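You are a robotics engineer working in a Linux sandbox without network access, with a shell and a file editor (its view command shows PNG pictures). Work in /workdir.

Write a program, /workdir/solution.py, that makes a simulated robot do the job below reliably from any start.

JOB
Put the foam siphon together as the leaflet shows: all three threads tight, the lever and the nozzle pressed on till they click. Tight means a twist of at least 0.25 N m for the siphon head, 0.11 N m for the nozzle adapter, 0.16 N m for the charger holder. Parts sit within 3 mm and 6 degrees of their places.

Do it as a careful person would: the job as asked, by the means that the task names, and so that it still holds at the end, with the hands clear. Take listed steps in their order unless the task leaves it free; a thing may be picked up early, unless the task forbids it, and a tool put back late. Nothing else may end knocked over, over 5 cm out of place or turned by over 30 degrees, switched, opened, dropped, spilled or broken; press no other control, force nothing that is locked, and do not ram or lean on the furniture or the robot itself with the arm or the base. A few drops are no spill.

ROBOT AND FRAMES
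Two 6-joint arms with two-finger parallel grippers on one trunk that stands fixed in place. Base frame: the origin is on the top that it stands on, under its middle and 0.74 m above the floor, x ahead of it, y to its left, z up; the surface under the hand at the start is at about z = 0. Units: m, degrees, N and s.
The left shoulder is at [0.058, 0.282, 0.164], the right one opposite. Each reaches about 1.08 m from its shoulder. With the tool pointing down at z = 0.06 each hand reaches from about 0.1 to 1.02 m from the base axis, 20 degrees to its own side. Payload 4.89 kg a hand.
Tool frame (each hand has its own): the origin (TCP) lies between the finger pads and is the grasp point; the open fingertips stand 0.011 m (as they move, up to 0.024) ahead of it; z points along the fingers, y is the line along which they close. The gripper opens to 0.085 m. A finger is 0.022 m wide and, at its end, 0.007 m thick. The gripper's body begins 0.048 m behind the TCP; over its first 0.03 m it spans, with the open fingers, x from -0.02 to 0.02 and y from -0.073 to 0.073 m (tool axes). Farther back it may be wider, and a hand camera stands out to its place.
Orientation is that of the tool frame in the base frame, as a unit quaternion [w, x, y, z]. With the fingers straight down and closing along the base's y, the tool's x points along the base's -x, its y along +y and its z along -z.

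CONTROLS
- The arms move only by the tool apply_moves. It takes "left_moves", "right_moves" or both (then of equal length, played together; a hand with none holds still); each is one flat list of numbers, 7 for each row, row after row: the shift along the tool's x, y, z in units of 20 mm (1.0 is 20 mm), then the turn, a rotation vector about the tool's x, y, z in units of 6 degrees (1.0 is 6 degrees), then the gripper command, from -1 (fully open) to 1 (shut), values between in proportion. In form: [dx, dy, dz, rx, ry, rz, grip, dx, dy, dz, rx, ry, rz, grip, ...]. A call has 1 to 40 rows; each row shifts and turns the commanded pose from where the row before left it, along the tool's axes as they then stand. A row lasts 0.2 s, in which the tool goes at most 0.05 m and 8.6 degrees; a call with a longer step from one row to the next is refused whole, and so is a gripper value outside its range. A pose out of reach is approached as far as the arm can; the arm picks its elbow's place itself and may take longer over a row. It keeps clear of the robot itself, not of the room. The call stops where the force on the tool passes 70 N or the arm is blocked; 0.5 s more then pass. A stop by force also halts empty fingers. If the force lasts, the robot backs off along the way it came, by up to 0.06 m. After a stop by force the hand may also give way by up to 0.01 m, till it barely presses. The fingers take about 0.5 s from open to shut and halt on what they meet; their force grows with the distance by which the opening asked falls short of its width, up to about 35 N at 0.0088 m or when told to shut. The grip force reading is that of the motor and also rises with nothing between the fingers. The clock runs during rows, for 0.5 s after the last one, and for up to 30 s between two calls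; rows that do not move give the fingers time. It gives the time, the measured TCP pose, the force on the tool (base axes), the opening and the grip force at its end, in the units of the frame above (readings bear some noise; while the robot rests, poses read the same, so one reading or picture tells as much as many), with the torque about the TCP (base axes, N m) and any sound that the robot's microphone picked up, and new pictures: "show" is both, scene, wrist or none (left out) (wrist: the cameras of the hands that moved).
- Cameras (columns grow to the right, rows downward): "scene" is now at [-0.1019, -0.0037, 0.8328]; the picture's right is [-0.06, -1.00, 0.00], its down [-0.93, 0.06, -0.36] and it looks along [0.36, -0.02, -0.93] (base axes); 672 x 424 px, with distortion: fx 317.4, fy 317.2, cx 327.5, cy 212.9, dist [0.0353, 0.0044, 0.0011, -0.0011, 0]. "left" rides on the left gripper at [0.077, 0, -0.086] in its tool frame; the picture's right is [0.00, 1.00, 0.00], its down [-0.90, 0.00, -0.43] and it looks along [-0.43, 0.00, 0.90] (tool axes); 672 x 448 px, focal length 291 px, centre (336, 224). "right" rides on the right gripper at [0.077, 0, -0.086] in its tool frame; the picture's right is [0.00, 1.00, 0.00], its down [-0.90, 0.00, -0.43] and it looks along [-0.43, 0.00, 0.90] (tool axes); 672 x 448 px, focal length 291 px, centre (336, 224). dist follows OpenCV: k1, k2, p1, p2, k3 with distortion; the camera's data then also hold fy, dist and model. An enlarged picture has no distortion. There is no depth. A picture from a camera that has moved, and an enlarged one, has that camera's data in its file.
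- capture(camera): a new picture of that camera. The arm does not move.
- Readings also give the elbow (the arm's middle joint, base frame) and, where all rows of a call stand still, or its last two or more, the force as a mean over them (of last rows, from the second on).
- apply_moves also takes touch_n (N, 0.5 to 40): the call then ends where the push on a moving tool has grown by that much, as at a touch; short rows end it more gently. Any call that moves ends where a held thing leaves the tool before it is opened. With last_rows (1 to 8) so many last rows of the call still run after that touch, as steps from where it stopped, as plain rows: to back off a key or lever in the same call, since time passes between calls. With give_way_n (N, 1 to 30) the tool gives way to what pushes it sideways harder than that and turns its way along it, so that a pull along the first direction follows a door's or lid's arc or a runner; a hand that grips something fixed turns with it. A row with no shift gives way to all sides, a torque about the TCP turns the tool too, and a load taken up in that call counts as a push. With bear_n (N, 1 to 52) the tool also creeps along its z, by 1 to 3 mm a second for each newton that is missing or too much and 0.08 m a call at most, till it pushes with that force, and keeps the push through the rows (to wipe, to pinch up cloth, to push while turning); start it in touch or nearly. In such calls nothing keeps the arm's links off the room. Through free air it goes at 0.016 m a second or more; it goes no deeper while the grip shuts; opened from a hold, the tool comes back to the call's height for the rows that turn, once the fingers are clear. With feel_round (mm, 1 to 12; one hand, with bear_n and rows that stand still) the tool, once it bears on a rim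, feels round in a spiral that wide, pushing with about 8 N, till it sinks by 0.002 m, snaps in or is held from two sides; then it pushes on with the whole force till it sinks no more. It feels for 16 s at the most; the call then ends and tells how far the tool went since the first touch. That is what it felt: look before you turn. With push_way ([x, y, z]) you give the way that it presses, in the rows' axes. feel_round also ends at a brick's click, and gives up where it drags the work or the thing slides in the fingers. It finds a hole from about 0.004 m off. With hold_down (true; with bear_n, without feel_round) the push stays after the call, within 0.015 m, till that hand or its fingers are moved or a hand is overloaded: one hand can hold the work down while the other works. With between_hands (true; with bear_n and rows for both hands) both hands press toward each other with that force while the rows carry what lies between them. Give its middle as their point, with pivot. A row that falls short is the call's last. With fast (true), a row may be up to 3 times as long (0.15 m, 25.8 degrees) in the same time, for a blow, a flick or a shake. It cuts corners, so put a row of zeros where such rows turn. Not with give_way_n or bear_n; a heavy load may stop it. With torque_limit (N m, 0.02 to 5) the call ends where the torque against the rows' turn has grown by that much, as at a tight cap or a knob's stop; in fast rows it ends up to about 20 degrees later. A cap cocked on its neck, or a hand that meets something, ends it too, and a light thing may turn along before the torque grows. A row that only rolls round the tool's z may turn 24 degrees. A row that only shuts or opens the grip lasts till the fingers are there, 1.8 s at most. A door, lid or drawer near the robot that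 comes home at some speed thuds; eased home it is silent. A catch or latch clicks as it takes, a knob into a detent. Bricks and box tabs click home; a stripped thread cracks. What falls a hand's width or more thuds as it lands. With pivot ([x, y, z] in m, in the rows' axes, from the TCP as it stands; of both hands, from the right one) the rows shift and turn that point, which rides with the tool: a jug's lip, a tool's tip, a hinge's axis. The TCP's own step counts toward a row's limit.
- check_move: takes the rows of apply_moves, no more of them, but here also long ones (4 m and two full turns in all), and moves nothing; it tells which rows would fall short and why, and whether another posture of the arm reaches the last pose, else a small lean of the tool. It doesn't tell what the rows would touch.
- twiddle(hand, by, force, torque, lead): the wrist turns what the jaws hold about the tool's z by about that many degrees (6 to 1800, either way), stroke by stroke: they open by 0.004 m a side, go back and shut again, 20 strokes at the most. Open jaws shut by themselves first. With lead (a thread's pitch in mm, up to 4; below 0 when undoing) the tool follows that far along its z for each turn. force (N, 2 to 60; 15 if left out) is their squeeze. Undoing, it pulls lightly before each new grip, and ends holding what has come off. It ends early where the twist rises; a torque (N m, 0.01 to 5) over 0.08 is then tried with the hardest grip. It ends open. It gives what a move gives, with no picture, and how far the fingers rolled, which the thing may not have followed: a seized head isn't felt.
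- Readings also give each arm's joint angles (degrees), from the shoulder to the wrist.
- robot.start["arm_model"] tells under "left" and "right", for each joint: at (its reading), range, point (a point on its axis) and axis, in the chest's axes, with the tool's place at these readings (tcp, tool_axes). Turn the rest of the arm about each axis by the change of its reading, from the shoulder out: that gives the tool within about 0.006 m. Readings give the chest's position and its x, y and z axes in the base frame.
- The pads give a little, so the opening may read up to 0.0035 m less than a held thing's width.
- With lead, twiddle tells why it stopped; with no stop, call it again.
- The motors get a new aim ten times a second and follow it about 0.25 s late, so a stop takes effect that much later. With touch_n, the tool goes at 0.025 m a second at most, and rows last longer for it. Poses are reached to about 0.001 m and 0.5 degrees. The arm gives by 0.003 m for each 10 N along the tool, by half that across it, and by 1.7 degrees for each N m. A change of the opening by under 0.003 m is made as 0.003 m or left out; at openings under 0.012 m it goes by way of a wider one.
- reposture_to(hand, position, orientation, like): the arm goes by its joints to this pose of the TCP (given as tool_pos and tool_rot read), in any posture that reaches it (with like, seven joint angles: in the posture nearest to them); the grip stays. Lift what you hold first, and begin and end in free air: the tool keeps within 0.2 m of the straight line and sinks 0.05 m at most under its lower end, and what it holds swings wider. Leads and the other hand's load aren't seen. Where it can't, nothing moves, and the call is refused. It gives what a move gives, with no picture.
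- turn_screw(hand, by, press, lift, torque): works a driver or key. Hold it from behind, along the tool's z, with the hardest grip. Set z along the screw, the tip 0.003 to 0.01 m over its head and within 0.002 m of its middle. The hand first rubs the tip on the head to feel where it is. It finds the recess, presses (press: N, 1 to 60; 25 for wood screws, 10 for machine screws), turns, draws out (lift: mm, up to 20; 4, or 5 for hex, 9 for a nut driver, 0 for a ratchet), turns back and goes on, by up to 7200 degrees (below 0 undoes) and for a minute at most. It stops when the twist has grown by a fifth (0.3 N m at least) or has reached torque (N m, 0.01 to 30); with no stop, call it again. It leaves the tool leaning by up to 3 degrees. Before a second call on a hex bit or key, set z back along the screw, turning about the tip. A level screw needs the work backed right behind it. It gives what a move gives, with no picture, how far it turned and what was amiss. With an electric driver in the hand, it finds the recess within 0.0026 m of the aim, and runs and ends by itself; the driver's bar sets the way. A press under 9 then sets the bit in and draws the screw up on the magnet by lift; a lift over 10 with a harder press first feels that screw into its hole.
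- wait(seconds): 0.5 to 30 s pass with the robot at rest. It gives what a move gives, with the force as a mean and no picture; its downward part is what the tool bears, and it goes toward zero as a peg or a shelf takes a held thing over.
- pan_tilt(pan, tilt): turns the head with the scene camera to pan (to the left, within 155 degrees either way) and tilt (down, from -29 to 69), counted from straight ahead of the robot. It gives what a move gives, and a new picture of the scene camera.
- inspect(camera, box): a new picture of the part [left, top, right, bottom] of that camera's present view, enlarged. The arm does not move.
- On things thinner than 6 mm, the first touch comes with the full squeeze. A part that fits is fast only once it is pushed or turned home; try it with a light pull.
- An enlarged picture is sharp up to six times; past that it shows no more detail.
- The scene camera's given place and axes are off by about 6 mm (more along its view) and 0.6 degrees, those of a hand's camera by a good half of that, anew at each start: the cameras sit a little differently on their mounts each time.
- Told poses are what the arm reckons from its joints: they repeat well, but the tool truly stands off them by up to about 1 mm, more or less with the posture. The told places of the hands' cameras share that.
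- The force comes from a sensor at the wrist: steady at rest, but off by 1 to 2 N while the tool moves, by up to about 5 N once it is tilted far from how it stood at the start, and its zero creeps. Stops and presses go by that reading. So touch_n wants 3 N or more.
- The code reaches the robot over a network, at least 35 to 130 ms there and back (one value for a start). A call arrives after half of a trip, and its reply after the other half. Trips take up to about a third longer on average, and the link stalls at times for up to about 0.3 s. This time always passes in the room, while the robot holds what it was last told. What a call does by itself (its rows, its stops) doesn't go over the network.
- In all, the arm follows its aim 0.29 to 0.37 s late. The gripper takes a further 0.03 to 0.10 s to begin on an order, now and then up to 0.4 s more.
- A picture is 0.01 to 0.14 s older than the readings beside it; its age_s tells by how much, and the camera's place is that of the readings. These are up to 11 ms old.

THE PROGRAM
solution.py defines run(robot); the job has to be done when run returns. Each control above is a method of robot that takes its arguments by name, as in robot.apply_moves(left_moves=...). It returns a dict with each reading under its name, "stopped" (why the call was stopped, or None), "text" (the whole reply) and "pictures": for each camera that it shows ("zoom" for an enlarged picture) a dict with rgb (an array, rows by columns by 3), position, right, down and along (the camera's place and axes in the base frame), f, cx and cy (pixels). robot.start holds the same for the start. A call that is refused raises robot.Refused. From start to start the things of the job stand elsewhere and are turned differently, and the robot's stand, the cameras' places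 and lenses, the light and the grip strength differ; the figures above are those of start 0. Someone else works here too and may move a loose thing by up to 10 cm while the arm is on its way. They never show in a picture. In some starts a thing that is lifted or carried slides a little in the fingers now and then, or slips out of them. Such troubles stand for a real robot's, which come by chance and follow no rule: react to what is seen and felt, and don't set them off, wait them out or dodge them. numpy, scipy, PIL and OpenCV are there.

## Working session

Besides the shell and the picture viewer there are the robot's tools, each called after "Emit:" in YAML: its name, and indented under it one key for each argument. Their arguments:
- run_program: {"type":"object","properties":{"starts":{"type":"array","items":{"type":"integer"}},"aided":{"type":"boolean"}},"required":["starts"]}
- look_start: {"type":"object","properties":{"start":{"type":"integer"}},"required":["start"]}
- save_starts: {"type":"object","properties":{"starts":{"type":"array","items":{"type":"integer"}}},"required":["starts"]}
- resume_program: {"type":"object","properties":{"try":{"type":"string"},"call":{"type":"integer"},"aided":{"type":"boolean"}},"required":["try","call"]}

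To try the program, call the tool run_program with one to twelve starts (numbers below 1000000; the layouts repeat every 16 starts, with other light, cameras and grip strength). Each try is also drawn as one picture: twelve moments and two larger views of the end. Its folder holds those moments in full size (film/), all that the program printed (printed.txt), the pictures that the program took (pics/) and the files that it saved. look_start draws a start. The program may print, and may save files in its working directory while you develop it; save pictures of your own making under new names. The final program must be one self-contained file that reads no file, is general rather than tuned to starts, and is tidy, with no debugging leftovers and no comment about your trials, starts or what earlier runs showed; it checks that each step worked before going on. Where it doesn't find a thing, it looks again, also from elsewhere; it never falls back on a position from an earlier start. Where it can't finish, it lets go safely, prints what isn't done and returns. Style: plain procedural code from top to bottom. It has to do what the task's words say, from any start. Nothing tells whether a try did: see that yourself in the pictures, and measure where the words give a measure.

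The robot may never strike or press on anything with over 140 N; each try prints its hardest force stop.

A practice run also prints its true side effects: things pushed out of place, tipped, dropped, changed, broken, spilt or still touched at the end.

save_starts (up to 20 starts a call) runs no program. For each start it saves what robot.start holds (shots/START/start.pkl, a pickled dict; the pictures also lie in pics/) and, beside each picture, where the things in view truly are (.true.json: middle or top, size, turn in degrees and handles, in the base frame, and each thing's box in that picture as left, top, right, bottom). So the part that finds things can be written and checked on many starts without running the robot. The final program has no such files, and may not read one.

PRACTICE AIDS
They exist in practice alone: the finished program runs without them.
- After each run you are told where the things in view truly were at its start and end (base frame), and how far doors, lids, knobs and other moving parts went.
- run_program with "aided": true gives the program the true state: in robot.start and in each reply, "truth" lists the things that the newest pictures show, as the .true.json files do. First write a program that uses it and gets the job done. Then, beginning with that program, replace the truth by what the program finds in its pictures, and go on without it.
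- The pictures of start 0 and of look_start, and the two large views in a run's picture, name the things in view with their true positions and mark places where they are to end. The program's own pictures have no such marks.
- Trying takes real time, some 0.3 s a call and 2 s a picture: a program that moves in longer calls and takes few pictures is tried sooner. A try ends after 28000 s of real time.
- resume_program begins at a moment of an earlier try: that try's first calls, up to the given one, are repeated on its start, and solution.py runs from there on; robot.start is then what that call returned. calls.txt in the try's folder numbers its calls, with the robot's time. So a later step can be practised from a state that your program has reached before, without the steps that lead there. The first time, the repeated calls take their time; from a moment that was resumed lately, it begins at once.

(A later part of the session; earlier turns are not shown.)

```bash
cd /workdir; cat dev/p0_head.py dev/p1_shapes.py dev/p2_arm.py
```

```text
"""Put the foam siphon together with two arms and their hand cameras."""
import itertools
from types import SimpleNamespace

import cv2
import numpy as np
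from scipy.spatial.distance import cdist
from scipy.spatial.transform import Rotation

HANDS = ("left", "right")
SIDE = {"left": 1, "right": -1}
OTHER = {"left": "right", "right": "left"}
UP = np.array([0.0, 0.0, 1.0])
FULL_OPENING = 0.085

# All that is known at present about the robot and the things on the table.
W = SimpleNamespace()


class Trouble(Exception):
    """A step did not work out."""


def attempt(step, *arguments):
    """Try a step and tell whether it worked."""
    try:
        step(*arguments)
    except Trouble as trouble:
        print(f"{step.__name__}: {trouble}")
        return False
    return True


# ---------------------------------------------------------------- poses (4 x 4 matrices)

def turn(axis, degrees):
    c, s = np.cos(np.radians(degrees)), np.sin(np.radians(degrees))
    i, j = {"x": (1, 2), "y": (2, 0), "z": (0, 1)}[axis]
    pose = np.eye(4)
    pose[i, i], pose[i, j], pose[j, i], pose[j, j] = c, -s, s, c
    return pose


def shift(x, y, z):
    pose = np.eye(4)
    pose[:3, 3] = x, y, z
    return pose


def twist(vector):
    """The pose for a shift (m) followed by a rotation vector (rad)."""
    pose = shift(*vector[:3])
    pose[:3, :3] = cv2.Rodrigues(np.array(vector[3:], float))[0]
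    return pose


def untwist(pose):
    return np.r_[pose[:3, 3], Rotation.from_matrix(pose[:3, :3]).as_rotvec()]


def inverse(pose):
    result = np.eye(4)
    result[:3, :3] = pose[:3, :3].T
    result[:3, 3] = -pose[:3, :3].T @ pose[:3, 3]
    return result


def apply(pose, points):
    return np.asarray(points) @ pose[:3, :3].T + pose[:3, 3]


def unit(vectors):
    return vectors / (np.linalg.norm(vectors, axis=-1, keepdims=True) + 1e-12)


def angle(a, b):
    return float(np.degrees(np.arccos(np.clip(unit(a) @ unit(b), -1, 1))))


def heading(vector):
    return float(np.degrees(np.arctan2(vector[1], vector[0])))


def raised(pose, height):
    return shift(0, 0, height) @ pose


def between(a, b, share):
    """The pose that share of the straight way from a to b."""
    return a @ twist(share * untwist(inverse(a) @ b))


DOWN = turn("y", 180)


# ---------------------------------------------------------------- shapes (dimensions in mm)

CELL = 0.0002


def lathe(profile, at=(0, 0, 0)):
    """A turned solid from the (radius, height) corners of its section, counterclockwise."""
    profile = np.array(profile, float) / 1000
    radius, low, high = profile[:, 0].max(), profile[:, 1].min(), profile[:, 1].max()
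    cells = np.zeros((int((high - low) / CELL) + 5, int(radius / CELL) + 3), np.uint8)
    cv2.fillPoly(cells, [np.round((profile - (0, low)) / CELL + (0, 2)).astype(np.int32)], 1)
    return SimpleNamespace(profile=profile, pose=shift(*np.divide(at, 1000)),
                           normals=unit((np.roll(profile, -1, 0) - profile)[:, ::-1] * (1, -1)),
                           box=np.array([(-radius, -radius, low), (radius, radius, high)]),
                           cells=cv2.erode(cells, np.ones((3, 3), np.uint8)) > 0)


def block(low, high, pose=np.eye(4)):
    return SimpleNamespace(profile=None, pose=pose, box=np.array([low, high], float) / 1000)


def rod_balls(a, b, radius):
    """A rod as balls (x, y, z, radius)."""
    count = int(np.linalg.norm(np.subtract(b, a)) / (0.6 * radius)) + 2
    return np.c_[np.linspace(a, b, count), np.full(count, radius)]


def box_balls(low, high, radius):
    """A box as balls that about fill it."""
    low, high = np.array(low, float), np.array(high, float)
    radius = min(radius, (high - low).min() / 2)
    ticks = [np.linspace(a + 0.7 * radius, b - 0.7 * radius, max(1, round((b - a) / (1.6 * radius))))
             if b - a > 2.4 * radius else [(a + b) / 2] for a, b in zip(low, high)]
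    return np.array([(*point, 1.15 * radius) for point in itertools.product(*ticks)])


def moved(pose, balls):
    return np.c_[apply(pose, balls[:, :3]), balls[:, 3]]


def solid_balls(solid):
    """Balls that about fill a solid."""
    if solid.profile is None:
        low, high = solid.box
        thick = max(0.02 * (high - low).max() - (high - low).min() / 2, 0)
        return moved(solid.pose, box_balls(low - thick, high + thick, max(0.008, 0.07 * (high - low).max())))
    balls, (_, _, low), (radius, _, high) = [], *solid.box
    size = min(radius / 2.5, (high - low) / 2)
    heights = low + CELL * np.arange(len(solid.cells))
    for z in np.linspace(low + 0.9 * size, high - 0.9 * size, round((high - low) / size / 1.3)):
        ring = (np.flatnonzero(solid.cells[np.abs(heights - z) < 0.6 * size].any(0)).max() + 2) * CELL - 0.9 * size
        phi = np.linspace(0, 2 * np.pi, max(1, int(5 * ring / size)), endpoint=False)
        balls += [(ring * np.cos(a), ring * np.sin(a), z, size) for a in phi] + [(0, 0, z, size)]
    return moved(solid.pose, np.array(balls))


def solid_corners(solid):
    if solid.profile is None:
        return list(itertools.product(*solid.box.T))
    return [(r * np.cos(a), r * np.sin(a), z) for r, z in solid.profile for a in np.radians(range(0, 360, 15))]


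def shape(*solids):
    balls = np.vstack([solid_balls(solid) for solid in solids])
    corners = np.vstack([apply(solid.pose, solid_corners(solid)) for solid in solids])
    low, high = corners.min(0), corners.max(0)
    return SimpleNamespace(solids=solids, balls=balls, corners=corners, middle=(low + high) / 2, size=(high - low).max())


def cup(radius, bore, low, high, x, y):
    return lathe([(0, low), (radius, low), (radius, high), (bore, high), (bore, low + 1), (0, low + 1)], (x, y, 0))


SHAPES = {
    "bottle": shape(lathe([(0, 0), (26, 0), (29, 3), (29, 115.5), (22.5, 130), (22.5, 146), (19.9, 146), (18.9, 145),
                           (18.9, 130), (25, 115.5), (25, 4), (0, 4)])),
    "sieve": shape(lathe([(0, 0), (16, 0), (16, 24), (22, 24), (22, 26.5), (15, 26.5), (15, 36), (11.7, 36),
                          (11.7, 2), (0, 2)])),
    "gasket": shape(lathe([(16.1, 0), (22.1, 0), (22.1, 5), (16.1, 5)])),
    "head": shape(lathe([(23, 0), (29, 0), (29, 32.3), (27.3, 34), (0, 34), (0, 28), (23, 28)]),
                  cup(11.8, 10.3, 34, 56, 15, 0), cup(7, 4.8, 34, 48, -15.3, 0), block((-6, -23.5, 34), (0, -17.5, 42))),
    "valve": shape(lathe([(0, 0), (2.2, 0), (3.5, 1.3), (3.5, 14), (6.1, 14), (6.1, 22.6), (4.7, 24), (0, 24)])),
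    "adapter": shape(lathe([(8.2, 0), (9.7, 0), (10.4, 2.5), (10.4, 24), (7.7, 26), (4, 26), (4, 35), (3, 36), (0, 36),
                            (0, 22), (7.3, 22), (7.3, 1)])),
    "lever": shape(block((-8, -6.5, 0), (8, 6.5, 16)),
                   block((-8, -43, -2.1), (8, 0, 2.1), shift(0, -0.0065, 0.013) @ turn("x", 36))),
    "charger": shape(lathe([(0, 0), (4.3, 0), (4.3, 5), (8.9, 13.7), (8.9, 56), (6.7, 61.6), (3.8, 65), (0, 65)])),
    "holder": shape(lathe([(12.3, 0), (15, 0), (15, 56.8), (9.4, 60), (0, 60), (0, 56), (12.3, 56)])),
    "nozzle": shape(lathe([(5.6, 0), (8, 0), (8, 29.4), (6.5, 42), (4.4, 42), (4.6, 1)])),
    "black rack": shape(block((-85, -80, 0), (85, 80, 8)), cup(21, 18, 8, 34, 46, 42), cup(9, 4, 8, 21, -43, -48),
                        lathe([(0, 8), (17, 8), (17, 20), (13, 20), (13, 24), (0, 24)], (45, -40, 0))),
    "white rack": shape(block((-85, -80, 0), (85, 80, 8)), cup(13, 9.5, 8, 36, 52, 44), block((-57, -57, 8), (-43, -43, 24))),
    "blue rack": shape(block((-45, -90, 0), (45, 90, 16))),
    "soda gun": shape(block((-35, -80, 16), (35, 80, 55)), block((55, -120, 0), (300, 120, 80)),
                      block((-5, 150, 0), (400, 330, 270))),
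    "leaflet": shape(block((-210, 0, 0), (210, 3, 278), shift(0, -0.096, 0.003) @ turn("x", -20))),
}

PARTS = ("bottle", "sieve", "gasket", "head", "valve", "adapter", "lever", "charger", "holder", "nozzle")
ON_FOOT, ON_SIDE, ON_TOP = np.eye(4), turn("x", 90), turn("x", 180)
for name, tint, height, rests in (
        ("bottle", "red", 0.05, [ON_FOOT, ON_SIDE]),
        ("sieve", "shiny", 0.028, [ON_FOOT, turn("x", 76), ON_TOP]),
        ("gasket", "blue", 0.02, [ON_FOOT, turn("x", 28), ON_SIDE]),
        ("head", "shiny", 0.035, [ON_FOOT, ON_SIDE, turn("y", 160)]),
        ("valve", "white", 0.019, [ON_FOOT, ON_SIDE, ON_TOP]),
        ("adapter", "shiny", 0.014, [ON_SIDE, ON_FOOT]),
        ("lever", "dark", 0.01, [turn("y", 90), turn("y", -90), turn("x", 144), turn("x", -19)]),
        ("charger", "gold", 0.03, [ON_FOOT, ON_SIDE]),
        ("holder", "dark", 0.018, [ON_SIDE, ON_FOOT, ON_TOP]),
        ("nozzle", "green", 0.01, [ON_SIDE, ON_FOOT, ON_TOP]),
        ("black rack", "black", 0.008, [ON_FOOT]),
        ("white rack", "white", 0.008, [ON_FOOT]),
        ("blue rack", "navy", 0.016, [ON_FOOT])):
    SHAPES[name].tint, SHAPES[name].height, SHAPES[name].rests = tint, height, rests

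# The open finger pads in the tool frame, by which a hand's camera is set true.
PADS = shape(*[block((x, min(side * a, side * b), -26.5), (11, max(side * a, side * b), z))
               for side in (1, -1) for x, a, b, z in ((-11, 42.55, 43.8, 11), (7.5, 43.8, 48.9, 7.8))])


# ---------------------------------------------------------------- the arms

LOWEST = np.array([-165.0, -90, 8, -62, 8, -171])
HIGHEST = np.array([165.0, 105, 160, 268, 165, 171])
UPPER_ARM, FOREARM, WRIST_ASIDE, WRIST_AHEAD, WRIST_TO_TCP = 0.425, 0.392, 0.134, 0.1, 0.242


def shoulder(hand):
    return np.array([0.06, SIDE[hand] * 0.42, 0.164])


def link_frames(hand, q):
    s = SIDE[hand]
    base = shift(*shoulder(hand)) @ turn("z", -s * q[0])
    upper = base @ turn("y", q[1])
    fore = upper @ shift(0, 0, UPPER_ARM) @ turn("y", q[2])
    wrist = fore @ shift(0, -s * WRIST_ASIDE, FOREARM) @ turn("y", -q[3])
    flange = wrist @ shift(WRIST_AHEAD, 0, 0) @ turn("x", s * (q[4] - 90))
    return base, upper, fore, wrist, flange @ shift(0, 0, -WRIST_TO_TCP) @ turn("z", s * q[5]) @ DOWN


def joints_for(hand, tool):
    """The joint angles for a pose of the tool with the elbow up, or None if it is out of reach."""
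    s = SIDE[hand]
    wrist = tool[:3, 3] - WRIST_TO_TCP * tool[:3, 2] - shoulder(hand)
    reach = np.hypot(wrist[0], wrist[1])
    if reach < WRIST_ASIDE + 0.02:
        return None
    pan = (heading(wrist) + np.degrees(np.arcsin(s * WRIST_ASIDE / reach)) + 180) % 360 - 180
    local = turn("z", -pan) @ tool
    roll = np.degrees(np.arcsin(np.clip(local[1, 2], -1, 1)))
    pitch = np.degrees(np.arctan2(-local[0, 2], -local[2, 2]))
    x, _, z = apply(turn("z", -pan), wrist) - WRIST_AHEAD * turn("y", pitch)[:3, 0]
    cosine = (x * x + z * z - UPPER_ARM ** 2 - FOREARM ** 2) / (2 * UPPER_ARM * FOREARM)
    if abs(cosine) > 1:
        return None
    elbow = np.arccos(cosine)
    lift = np.degrees(np.arctan2(x, z) - np.arctan2(FOREARM * np.sin(elbow), UPPER_ARM + FOREARM * cosine))
    spin = heading((turn("x", -roll) @ turn("y", -pitch) @ local @ DOWN)[:3, 0])
    elbow = np.degrees(elbow)
    q = np.array([-s * pan, lift, elbow, lift + elbow - pitch, 90 + s * roll, s * spin])
    return q if np.all(q > LOWEST) and np.all(q < HIGHEST) else None


def arm_rods(hand, q):
    """The links as rounded rods (both ends, radius), from the foot to the gripper's body; and the tool."""
    s = SIDE[hand]
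    base, upper, fore, wrist, tool = link_frames(hand, q)
    rods = [(base, (0, 0, -0.16), (0, 0, -0.1), 0.075),
            (base, (0, 0, -0.1), (0, 0, 0.02), 0.062),
            (upper, (0, -s * 0.04, 0), (0, -s * 0.16, 0), 0.064),
            (upper, (0, -s * 0.138, 0.04), (0, -s * 0.138, UPPER_ARM), 0.052),
            (fore, (0, -s * 0.155, 0), (0, -s * 0.025, 0), 0.062),
            (fore, (0, -s * 0.007, 0), (0, -s * 0.007, FOREARM), 0.042),
            (wrist, (0, s * 0.147, 0), (0, s * 0.01, 0), 0.043),
            (wrist, (-0.015, 0, 0), (0.1, 0, 0), 0.043),
            (tool, (0, 0, -0.262), (0, 0, -0.105), 0.042)]
    ends = np.array([apply(frame, [a, b]) for frame, a, b, _ in rods])
    return ends, np.array([rod[3] for rod in rods]), tool


def fingertip(opening):
    """How far the fingertips stand ahead of the TCP."""
    return np.sqrt(0.0572 ** 2 - (opening / 2 - 0.005) ** 2) - 0.0325


def hand_boxes(opening):
    """Fingers, linkage, palm and camera as boxes (low corner, high corner) in the tool frame."""
    tip, y = fingertip(opening), opening / 2
    finger = [[(-0.011, y, tip - 0.038), (0.011, y + 0.007, tip)],
              [(-0.011, y + 0.007, tip - 0.040), (0.011, y + 0.014, tip - 0.005)],
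              [(-0.019, y, tip - 0.056), (0.019, y + 0.032, tip - 0.038)],
              [(-0.014, 0, -0.092), (0.014, 0.062 + 0.14 * opening, tip - 0.056)]]
    mirrored = [[(a[0], -b[1], a[2]), (b[0], -a[1], b[2])] for a, b in finger]
    return np.array(finger + mirrored + [[(-0.020, -0.043, -0.1), (0.020, 0.043, -0.048)],
                                         [(-0.038, -0.028, -0.1), (0.038, 0.028, -0.078)],
                                         [(-0.059, -0.019, -0.125), (-0.036, 0.019, -0.078)],
                                         [(0.036, -0.014, -0.122), (0.099, 0.014, -0.078)]])


def arm_balls(hand, q, opening):
    ends, radii, tool = arm_rods(hand, q)
    links = [rod_balls(a, b, radius) for (a, b), radius in zip(ends, radii)]
    return np.vstack(links + [moved(tool, box_balls(*box, 0.014)) for box in hand_boxes(opening)])


def gap_to_rods(ends, radii, balls):
    along = ends[:, 1] - ends[:, 0]
    offset = balls[None, :, :3] - ends[:, None, 0]
    share = np.clip(np.einsum("rbi,ri->rb", offset, along) / (along ** 2).sum(1)[:, None], 0, 1)
    offset = offset - share[..., None] * along[:, None]
    return np.sqrt(np.einsum("rbi,rbi->rb", offset, offset)) - radii[:, None] - balls[:, 3]


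def gap_to_boxes(boxes, tool, balls):
    local = apply(inverse(tool), balls[:, :3])[None]
    outside = np.maximum(np.maximum(boxes[:, None, 0] - local, local - boxes[:, None, 1]), 0)
    return np.sqrt(np.einsum("rbi,rbi->rb", outside, outside)) - balls[:, 3]


MAST = np.vstack([box_balls((-0.045, -0.045, 0), (0.045, 0.045, 0.1), 0.025),
                  box_balls((-0.13, -0.026, 0.09), (0.055, 0.026, 0.13), 0.013),
                  rod_balls((0, 0, 0.12), (-0.15, 0, 0.78), 0.023),
                  [(-0.14, 0, 0.82, 0.09)]])
```

```bash
cd /workdir; cat dev/p3_move.py dev/p4_camera.py
```

```text
# ---------------------------------------------------------------- moving

def take_in(reply):
    """Note the readings of a reply."""
    W.reply = reply
    W.heard += str(reply.get("heard", ""))
    for hand in HANDS:
        w, x, y, z = reply[hand + "_tool_rot"]
        W.tool[hand] = shift(*reply[hand + "_tool_pos"])
        W.tool[hand][:3, :3] = Rotation.from_quat([x, y, z, w]).as_matrix()
        W.q[hand] = np.delete(reply[hand + "_joint angles"], 2)
        W.opening[hand] = reply[hand + "_opening"]
        if W.held[hand]:
            W.pose[W.held[hand]] = W.tool[hand] @ W.grip[hand]
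    return reply


def send(hand, steps, **options):
    """Move a tool by these steps (shift and rotation vector), one row each, with its fingers as they are asked to be."""
    grip = float(np.clip(1 - 2 * W.asked[hand] / FULL_OPENING, -1, 1))
    rows = [[*(step[:3] / 0.02), *(np.degrees(step[3:]) / 6), grip] for step in steps]
    reply = take_in(W.robot.apply_moves(**{hand + "_moves": np.ravel(rows).tolist()}, **options))
    if W.held[hand] and "left the tool" in (reply["stopped"] or ""):
        check_load(hand)
    return reply


def play(hand, poses, rest=2, **options):
    """Take the tool through these poses, and then let it rest for some rows."""
    steps = [untwist(inverse(a) @ b) for a, b in zip([W.tool[hand]] + poses, poses)]
    return send(hand, steps + [np.zeros(6)] * rest, **options)


def line(start, goal, step=0.04, degrees=8.0):
    """Poses on the straight way to a goal."""
    way = untwist(inverse(start) @ goal)
    count = int(max(np.linalg.norm(way[:3]) / step, np.degrees(np.linalg.norm(way[3:])) / degrees)) + 1
    return [start @ twist(way * (i + 1) / count) for i in range(count)]


def follow(hand, poses, **options):
    """Play any number of poses. Tells whether the arm was stopped on the way."""
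    while len(poses) > 38:
        if play(hand, poses[:38], 1, **options)["stopped"]:
            return True
        poses = line(W.tool[hand], poses[38]) + poses[39:]
    return bool(play(hand, poses, **options)["stopped"])


def straight(hand, goal, step=0.03, **options):
    return follow(hand, line(W.tool[hand], goal, step), **options)


def set_fingers(hand, opening):
    W.asked[hand] = opening
    return play(hand, [])


def miss(a, b):
    """How far two poses are apart, in m and in degrees."""
    way = untwist(inverse(a) @ b)
    return np.linalg.norm(way[:3]), np.degrees(np.linalg.norm(way[3:]))


def obstacles(hand, leave_out=(), other_q=None):
    """All that this hand must not meet, as balls."""
    other = OTHER[hand]
    things = balls_of(set(W.pose) - {*leave_out, W.held[hand], None if other_q is None else W.held[other]})
    arm = arm_balls(other, W.q[other] if other_q is None else other_q, W.opening[other])
    arm[:, 3] += np.where(arm[:, 3] > 0.03, ARM_MARGIN, ROBOT_MARGIN)
    return np.vstack([MAST + (0, 0, 0, ROBOT_MARGIN), arm, things[np.abs(things[:, 2] - PLATE / 2) > 1e-4]])


def clearance(hand, q, opening, balls, load=None):
    """The least gap between the arm, with the load in its hand, and the balls or the table. Below zero if it meets itself."""
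    ends, radii, tool = arm_rods(hand, q)
    boxes, padded = hand_boxes(opening), radii + LINK_MARGINS
    near = balls[np.linalg.norm(balls[:, :3] - tool[:3, 3], axis=1) < 0.22]
    inner = np.vstack([rod_balls(*ends[i], radii[i] + ROBOT_MARGIN) for i in (0, 1, 2, 3)])
    own = np.vstack([inner, rod_balls(*ends[5], radii[5] + ROBOT_MARGIN)])
    if min(gap_to_boxes(boxes, tool, own).min(), gap_to_rods(ends[7:], radii[7:], inner).min()) < 0:
        return -1.0
    lowest = tool[2, 3] + np.minimum(boxes[:, 0] * tool[2, :3], boxes[:, 1] * tool[2, :3]).sum(1)
    gaps = [gap_to_rods(ends[2:], padded[2:], balls).min(), gap_to_boxes(boxes, tool, near).min(initial=1),
            (ends[5:, :, 2].min(1) - padded[5:]).min() - PLATE, (lowest - FLOORS).min()]
    if load is not None:
        load, near = moved(tool, load), np.vstack([near, own])
        gaps += [(cdist(load[:, :3], near[:, :3]) - load[:, 3:] - near[:, 3]).min(), (load[:, 2] - load[:, 3]).min()]
    return min(gaps)


def room(hand, tool, opening, balls, load=None):
    """The clearance at a pose of the tool; far below zero if it is out of reach."""
    q = joints_for(hand, tool)
    return -1.0 if q is None else clearance(hand, q, opening, balls, load)


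def load_of(hand):
    return moved(W.grip[hand], SHAPES[W.held[hand]].balls) if W.held[hand] else None


def joint_line(a, b):
    count = int(np.abs((b - a) * (1, 1, 1, 1, 1, 0.7)).max() / 4) + 1
    return [a + (b - a) * (i + 1) / count for i in range(count)]


def tool_line(hand, a, b):
    """Joint angles along a straight way of the tool, or None if the arm cannot follow it."""
    way = [joints_for(hand, pose) for pose in [a] + line(a, b, 0.02, 6)]
    if any(q is None for q in way) or np.abs(np.diff(way, axis=0)).max() > 25:
        return None
    return way[1:]


def travel_height():
    """A height for the TCP at which a hand and its load pass over the siphon, wherever that stands."""
    return max(0.27, balls_of(W.built)[:, 2].max(initial=0) + 0.085)


def routes(hand, q_goal):
    """Ways to a posture, the plain ones first."""
    q_start, start, goal = W.q[hand], W.tool[hand], link_frames(hand, q_goal)[-1]
    distance, degrees = miss(start, goal)
    if distance < 0.12 and degrees < 100:
        yield tool_line(hand, start, goal)
    for height in travel_height() + np.array([0, 0.06, 0.12, 0.18]):
        above_start, above_goal = (raised(pose, max(0, height - pose[2, 3])) for pose in (start, goal))
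        rise, sink = tool_line(hand, start, above_start), tool_line(hand, goal, above_goal)
        if rise and sink:
            yield rise + joint_line(rise[-1], sink[-1]) + sink[-2::-1] + [q_goal]
    ends = []
    for pose, q in ((start, q_start), (goal, q_goal)):
        ways = [tool_line(hand, pose, raised(pose @ shift(0, 0, -back), up))
                for back, up in itertools.product((0, 0.05, 0.1), (0.03, 0.1, 0.2, 0.3))]
        ends.append([[q]] + [[q] + way for way in ways if way])
    for _ in range(150):
        rise, sink = (ways[W.dice.integers(len(ways))] for ways in ends)
        via = (rise[-1] + sink[-1]) / 2 + W.dice.normal(0, 1, 6) * (15, 15, 20, 20, 15, 30) - (0, 5, 10, 10, 0, 0)
        via = np.clip(via, LOWEST, HIGHEST)
        yield rise + joint_line(rise[-1], via) + joint_line(via, sink[-1]) + sink[::-1]


def plan_route(hand, q_goal):
    """The first route that keeps well clear of everything; near its ends it may be as close as they are."""
    balls, load = obstacles(hand), load_of(hand)
    ends = np.array([W.tool[hand][:3, 3], link_frames(hand, q_goal)[-1][:3, 3]])
    at_ends = np.array([clearance(hand, q, W.opening[hand], balls, load) for q in (W.q[hand], q_goal)])

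    def is_clear(q):
        tool = link_frames(hand, q)[-1]
        away = np.linalg.norm(ends - tool[:3, 3], axis=1)
        needed = min(0.015, (np.minimum(at_ends, 0.006) - 0.002 + 0.05 * away).min())
        followed = joints_for(hand, tool)
        return followed is not None and np.abs(followed - q).max() < 1 and clearance(hand, q, W.opening[hand], balls, load) > needed

    for route in routes(hand, q_goal):
        if route and all(is_clear(route[i]) for i in W.dice.permutation(len(route))):
            return route
    return None


def rows_along(hand, route):
    """As few poses as the limits of a row allow, along a route."""
    fine, last = [], W.q[hand]
    for q in route:
        fine += [link_frames(hand, last + (q - last) * share)[-1] for share in (0.25, 0.5, 0.75, 1)]
        last = q
    poses, anchor = [], W.tool[hand]
    for pose, following in zip(fine, fine[1:]):
        distance, degrees = miss(anchor, following)
        if distance > 0.045 or degrees > 8.2:
            poses += line(anchor, pose, 0.048, 8.4)
            anchor = pose
    return poses + line(anchor, fine[-1], 0.048, 8.4)


def reached(hand, goal):
    """Bring the tool to a pose through free air. Tells whether there was a way."""
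    if room(hand, goal, W.opening[hand], obstacles(hand), load_of(hand)) < -0.002:
        return False
    for _ in range(3):
        distance, degrees = miss(W.tool[hand], goal)
        if distance < 0.002 and degrees < 1:
            return True
        route = plan_route(hand, joints_for(hand, goal))
        if route is None:
            return False
        follow(hand, rows_along(hand, route))
        note("stopped", hand, extra(), quiet=not W.reply["stopped"])  #D
    distance, degrees = miss(W.tool[hand], goal)
    return distance < 0.003 and degrees < 1.5


def travel(hand, goal):
    if not reached(hand, goal):
        raise Trouble(f"no free way for the {hand} arm")


PARKED = np.array([-115.0, -2, 90, 88, 90, 0])
ROBOT_MARGIN = 0.008
ARM_MARGIN = 0.024
LINK_MARGINS = np.array([0, 0, -0.004, 0.016, 0.02, 0.032, 0.024, 0.02, 0.006])
PLATE = 0.008
FLOORS = np.array([-0.006, -0.006, PLATE, PLATE] * 2 + [PLATE] * 4)


def park(hand):
    """Swing an arm out of the way, after the other one if that is in its way."""
    if not reached(hand, link_frames(hand, PARKED)[-1]):
        for arm in (OTHER[hand], hand):
            travel(arm, link_frames(arm, PARKED)[-1])


def begin(robot):
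    W.robot, W.dice = robot, np.random.default_rng(0)
    W.tool, W.q, W.opening, W.grip, W.pose, W.table_colour = {}, {}, {}, {}, {}, {}
    W.built, W.heard, W.holder = [], "", None
    W.held = dict.fromkeys(HANDS)
    W.asked = dict.fromkeys(HANDS, FULL_OPENING)
    take_in(robot.start)
    W.lens = robot.start["pictures"]
    W.told_mount = {hand: inverse(W.tool[hand]) @ told_camera(W.lens[hand]) for hand in HANDS}
    W.mount = dict(W.told_mount)


# ---------------------------------------------------------------- pictures, and fitting shapes to them

def told_camera(picture):
    told = shift(*picture["position"])
    axes = np.array([picture["right"], picture["down"], picture["along"]], float).T
    told[:3, :3] = Rotation.from_matrix(axes).as_matrix()
    return told


def make_view(hand, picture):
    """A picture with the pose of the tool, and with the parts of the robot that may hide things in it."""
    ends, radii, _ = arm_rods(hand, W.q[hand])
    robot = [rod_balls(a, b, radius) for (a, b), radius in zip(ends[:4], radii)]
    robot += [MAST, arm_balls(OTHER[hand], W.q[OTHER[hand]], W.opening[OTHER[hand]])]
    return SimpleNamespace(hand=hand, tool=told_camera(picture) @ inverse(W.told_mount[hand]), opening=W.opening[hand],
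                           rgb=np.array(picture["rgb"], np.uint8), f=picture["f"], robot=np.vstack(robot),
                           middle=np.array([picture["cx"], picture["cy"]]) - 0.5, edges={})


def camera_of(view):
    return view.tool @ W.mount[view.hand]


def project(view, points):
    local = apply(inverse(camera_of(view)), points)
    return view.middle + view.f * local[..., :2] / np.maximum(local[..., 2:], 1e-3)


def in_frame(view, pixels, border=3):
    return np.all((pixels > border) & (pixels < np.array(view.rgb.shape[1::-1]) - 1 - border), axis=-1)


def sample(image, pixels):
    """The picture's values at a table (rows by columns) of places."""
    return cv2.remap(image, pixels.astype(np.float32), None, cv2.INTER_LINEAR, borderMode=cv2.BORDER_REPLICATE)


def solid_outline(solid, eye, spacing):
    """Points, directions and weights of the lines that a solid shows to an eye, all in the solid's frame."""
    lines, rings = [], []
    if solid.profile is None:
        sides = np.array([eye < solid.box[0], eye > solid.box[1]])
        for k, a, b in itertools.product(range(3), (0, 1), (0, 1)):
            i, j = (k + 1) % 3, (k + 2) % 3
            ends = solid.box.copy()
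            ends[:, i], ends[:, j] = solid.box[a, i], solid.box[b, j]
            if sides[a, i] or sides[b, j]:
                lines.append((*ends, 0.5 if sides[a, i] and sides[b, j] else 1))
    else:
        corners, normals = solid.profile, solid.normals
        bearing, reach = np.arctan2(eye[1], eye[0]), np.hypot(eye[0], eye[1])
        for (r, z), (r2, z2), normal, before in zip(corners, np.roll(corners, -1, 0), normals, np.roll(normals, 1, 0)):
            cosine = (normal @ (r, z - eye[2])) / (normal[0] * reach + 1e-12)
            for phi in bearing + np.arccos(cosine) * np.array([1, -1]) if abs(cosine) < 1 and r + r2 else ():
                u = np.array([np.cos(phi), np.sin(phi)])
                lines.append((np.r_[r * u, z], np.r_[r2 * u, z2], 1))
            phi = bearing + np.linspace(0, 2 * np.pi, int(2 * np.pi * r / spacing), endpoint=False)
            toward = np.c_[reach * np.cos(phi - bearing) - r, np.full(len(phi), eye[2] - z)]
            facing = (toward @ normal > 0).astype(int) + (toward @ before > 0)
            weight = np.where(facing == 1, 1.0, np.where(facing == 2, 0.5 * (normal @ before < 0.85), 0))
            rings.append(np.c_[r * np.cos(phi), r * np.sin(phi), 0 * phi + z, -np.sin(phi), np.cos(phi), 0 * phi, weight])
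    for a, b, weight in lines:
        count = round(np.linalg.norm(b - a) / spacing)
        shares = (np.arange(count)[:, None] + 0.5) / max(count, 1)
        rings.append(np.c_[a + shares * (b - a), np.tile([*unit(b - a), weight], (count, 1))])
    rows = np.vstack(rings)
    return rows[rows[:, 6] > 0]


def behind_boxes(boxes, points, eye):
    way = (eye - points + 1e-9)[:, None, None, :]
    shares = (boxes[None] - points[:, None, None, :]) / way
    enter, leave = shares.min(2).max(2), shares.max(2).min(2)
    return ((enter < leave) & (leave > 0) & (enter < 1)).any(1)


def behind_balls(balls, points, eye):
    away, ranges = np.linalg.norm(balls[:, :3] - eye, axis=1), np.linalg.norm(points - eye, axis=1)
    toward, sights = (balls[:, :3] - eye) / away[:, None], (points - eye) / ranges[:, None]
    width = np.arcsin(np.minimum(balls[:, 3] / away, 1))
    middle = unit(sights.sum(0))
    near = toward @ middle > np.cos(width + np.arccos((sights @ middle).min(initial=1)))
    return ((sights @ toward[near].T > np.cos(width[near])) & ((away + balls[:, 3])[near] < ranges[:, None])).any(1)


SIGHT_STEPS = np.r_[np.arange(0.0005, 0.03, 0.001), np.arange(0.03, 0.09, 0.002)][:, None, None]


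def behind_solid(solid, points, eye):
    if solid.profile is None:
        return behind_boxes(solid.box[None] + np.array([[0.0002], [-0.0002]]), points, eye)
    ray = (points + SIGHT_STEPS * unit(eye - points)) / CELL
    rows = np.clip(ray[..., 2] - solid.box[0, 2] / CELL + 2.5, 0, solid.cells.shape[0] - 1).astype(int)
    columns = np.minimum(np.hypot(ray[..., 0], ray[..., 1]) + 0.5, solid.cells.shape[1] - 1).astype(int)
    return solid.cells[rows, columns].any(0)


def outline(shape, pose, view, spacing, blockers=None):
    """The lines of a shape that a view should show: points and directions in the shape's frame, and weights."""
    camera = camera_of(view)[:3, 3]
    eye = apply(inverse(pose), camera)
    rows = []
    for solid in shape.solids:
        part = solid_outline(solid, apply(inverse(solid.pose), eye), spacing)
        rows.append(np.c_[apply(solid.pose, part[:, :3]), part[:, 3:6] @ solid.pose[:3, :3].T, part[:, 6]])
    rows = np.vstack(rows)
    rows = rows[in_frame(view, project(view, apply(pose, rows[:, :3])))]
    for solid in shape.solids:
        to_solid = inverse(solid.pose)
        rows = rows[~behind_solid(solid, apply(to_solid, rows[:, :3]), apply(to_solid, eye))]
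    if blockers is not None:
        points, to_tool = apply(pose, rows[:, :3]), inverse(view.tool)
        hidden = behind_boxes(hand_boxes(view.opening)[:-1], apply(to_tool, points), apply(to_tool, camera))
        rows = rows[~hidden & ~behind_balls(np.vstack([blockers, view.robot]), points, camera)]
    return rows[:, :3], rows[:, 3:6], rows[:, 6]


def pixels_and_normals(view, pose, points, directions):
    pixels = project(view, apply(pose, points))
    along = unit(project(view, apply(pose, points + 1e-4 * directions)) - pixels)
    return pixels, along[:, ::-1] * (1, -1)


def find_edges(view, pixels, normals, reach):
    """For each point, how far along its normal the nearest clear edge lies (pixels), and how clear it is."""
    blur = 1.5 if view.f > 600 else 0.7
    if "smooth" not in view.edges:
        view.edges["smooth"] = cv2.GaussianBlur(view.rgb.astype(np.float32), (0, 0), blur)
    steps = np.arange(-np.ceil(reach) - 3, np.ceil(reach) + 4)
    across = pixels[:, None] + steps[:, None] * normals[:, None]
    along = blur * normals[:, None, ::-1] * (1, -1)
    profile = sum(sample(view.edges["smooth"], across + k * along) for k in (-2, -1, 0, 1, 2)) / 5
    slope = np.linalg.norm(profile[:, 2:] - profile[:, :-2], axis=2) / 2
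    before, here, after = slope[:, :-2], slope[:, 1:-1], slope[:, 2:]
    offsets = steps[2:-2] + np.clip(0.5 * (before - after) / (before - 2 * here + after - 1e-6), -0.5, 0.5)
    clear = ((here >= before) & (here > after)) * here ** 2 / (here ** 2 + (5 / blur) ** 2)
    best = np.argmax(clear * here ** 0.25 * np.exp(-2 * (offsets / reach) ** 2), axis=1)
    rows = np.arange(len(pixels))
    return offsets[rows, best], clear[rows, best]


def fit(shape, pose, views, spread, reaches=(0.002, 0.0012, 0.0007, 0.0004), blockers=None, spacing=0.0012):
    """Move a shape till its lines lie on the pictures' edges. Gives the pose and the share of lines that do.

    The pose may stray from the given one by about spread (three shifts, three turns in degrees, in its own axes).
    """
    spread = np.array(spread) * (1, 1, 1, np.pi / 180, np.pi / 180, np.pi / 180)
    expected, agreement = pose, 0.0
    for reach in reaches:
        outlines = [outline(shape, pose, view, spacing, blockers) for view in views]
        for _ in range(3):
            matrix, pull, agreed, total = np.diag(spread ** -2), untwist(inverse(pose) @ expected) / spread ** 2, 0, 1e-9
            for view, (points, directions, weights) in zip(views, outlines):
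                if len(points) < 5:
                    continue
                camera = camera_of(view)
                local = apply(inverse(camera) @ pose, points)
                pixels, normals = pixels_and_normals(view, pose, points, directions)
                window = max(reach * view.f / np.median(local[:, 2]), 1.5)
                offsets, clear = find_edges(view, pixels, normals, window)
                push = np.c_[normals, -(normals * local[:, :2]).sum(1) / local[:, 2]] * view.f / local[:, 2:]
                push = push @ camera[:3, :3].T @ pose[:3, :3]
                rates = np.c_[push, np.cross(points, push)]
                agrees = weights * clear / (1 + (1.6 * offsets / window) ** 4)
                trust = agrees * 6 / window ** 2 * min(1, 60 / len(points))
                matrix, pull = matrix + (rates.T * trust) @ rates, pull + (rates.T * trust) @ offsets
                agreed, total = agreed + agrees.sum(), total + weights.sum()
            pose, agreement = pose @ twist(np.linalg.solve(matrix, pull)), agreed / total
    return pose, agreement


def edge_map(view, level):
    """Where a picture, halved so many times, has edges, and their direction (as a doubled angle)."""
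    if level not in view.edges:
        image = view.rgb.astype(np.float32)
        for _ in range(level):
            image = cv2.pyrDown(image)
        image = cv2.GaussianBlur(image, (0, 0), 0.7)
        dx, dy = (cv2.Sobel(image, -1, i, 1 - i, scale=1 / 8) for i in (1, 0))
        xx, yy, xy = (dx * dx).sum(2), (dy * dy).sum(2), (dx * dy).sum(2)
        scale = xx + yy + 30 + 0.5 * cv2.GaussianBlur(xx + yy, (0, 0), 1.5)
        view.edges[level] = np.dstack([xx - yy, 2 * xy]) / scale[..., None]
    return view.edges[level]


def grid(step, x, y, z=0.0):
    """Shifts in steps of this size, up to x, y and z either way."""
    ticks = [step * np.arange(-round(size / step), round(size / step) + 1) for size in (x, y, z)]
    return np.array(list(itertools.product(*ticks)))


def search(shape, pose, views, shifts, step, blockers=None, tint=None):
    """The shift (base frame) that brings a shape's lines best onto edges, and its body onto a tint. With its score."""
    def shifted_pixels(view, points):
        camera = camera_of(view)
        local = apply(inverse(camera) @ pose, points).astype(np.float32) + (shifts @ camera[:3, :3]).astype(np.float32)[:, None]
        return view.middle.astype(np.float32) + np.float32(view.f) * local[..., :2] / local[..., 2:]

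    edges, tinted, total = np.zeros(len(shifts)), 0, 20
    for view in views:
        points, directions, weights = outline(shape, pose, view, max(2 * step, shape.size / 25), blockers)
        if len(points) < 5:
            continue
        _, normals = pixels_and_normals(view, pose, points, directions)
        scale = view.f / apply(inverse(camera_of(view)) @ pose, shape.middle)[2]
        level = int(np.clip(np.round(np.log2(0.8 * step * abs(scale))), 0, 4))
        doubled = np.c_[normals[:, 0] ** 2 - normals[:, 1] ** 2, 2 * normals[:, 0] * normals[:, 1]] * weights[:, None]
        found = sample(edge_map(view, level), shifted_pixels(view, points) / 2 ** level)
        edges, total = edges + found.reshape(len(shifts), -1) @ doubled.ravel().astype(np.float32), total + weights.sum()
        if tint:
            tinted = tinted + sample(tint_map(view, tint), shifted_pixels(view, shape.balls[:, :3])).mean(1)
    scores = edges / total + 0.4 * tinted / len(views)
    return shift(*shifts[np.argmax(scores)]) @ pose, scores.max()
```

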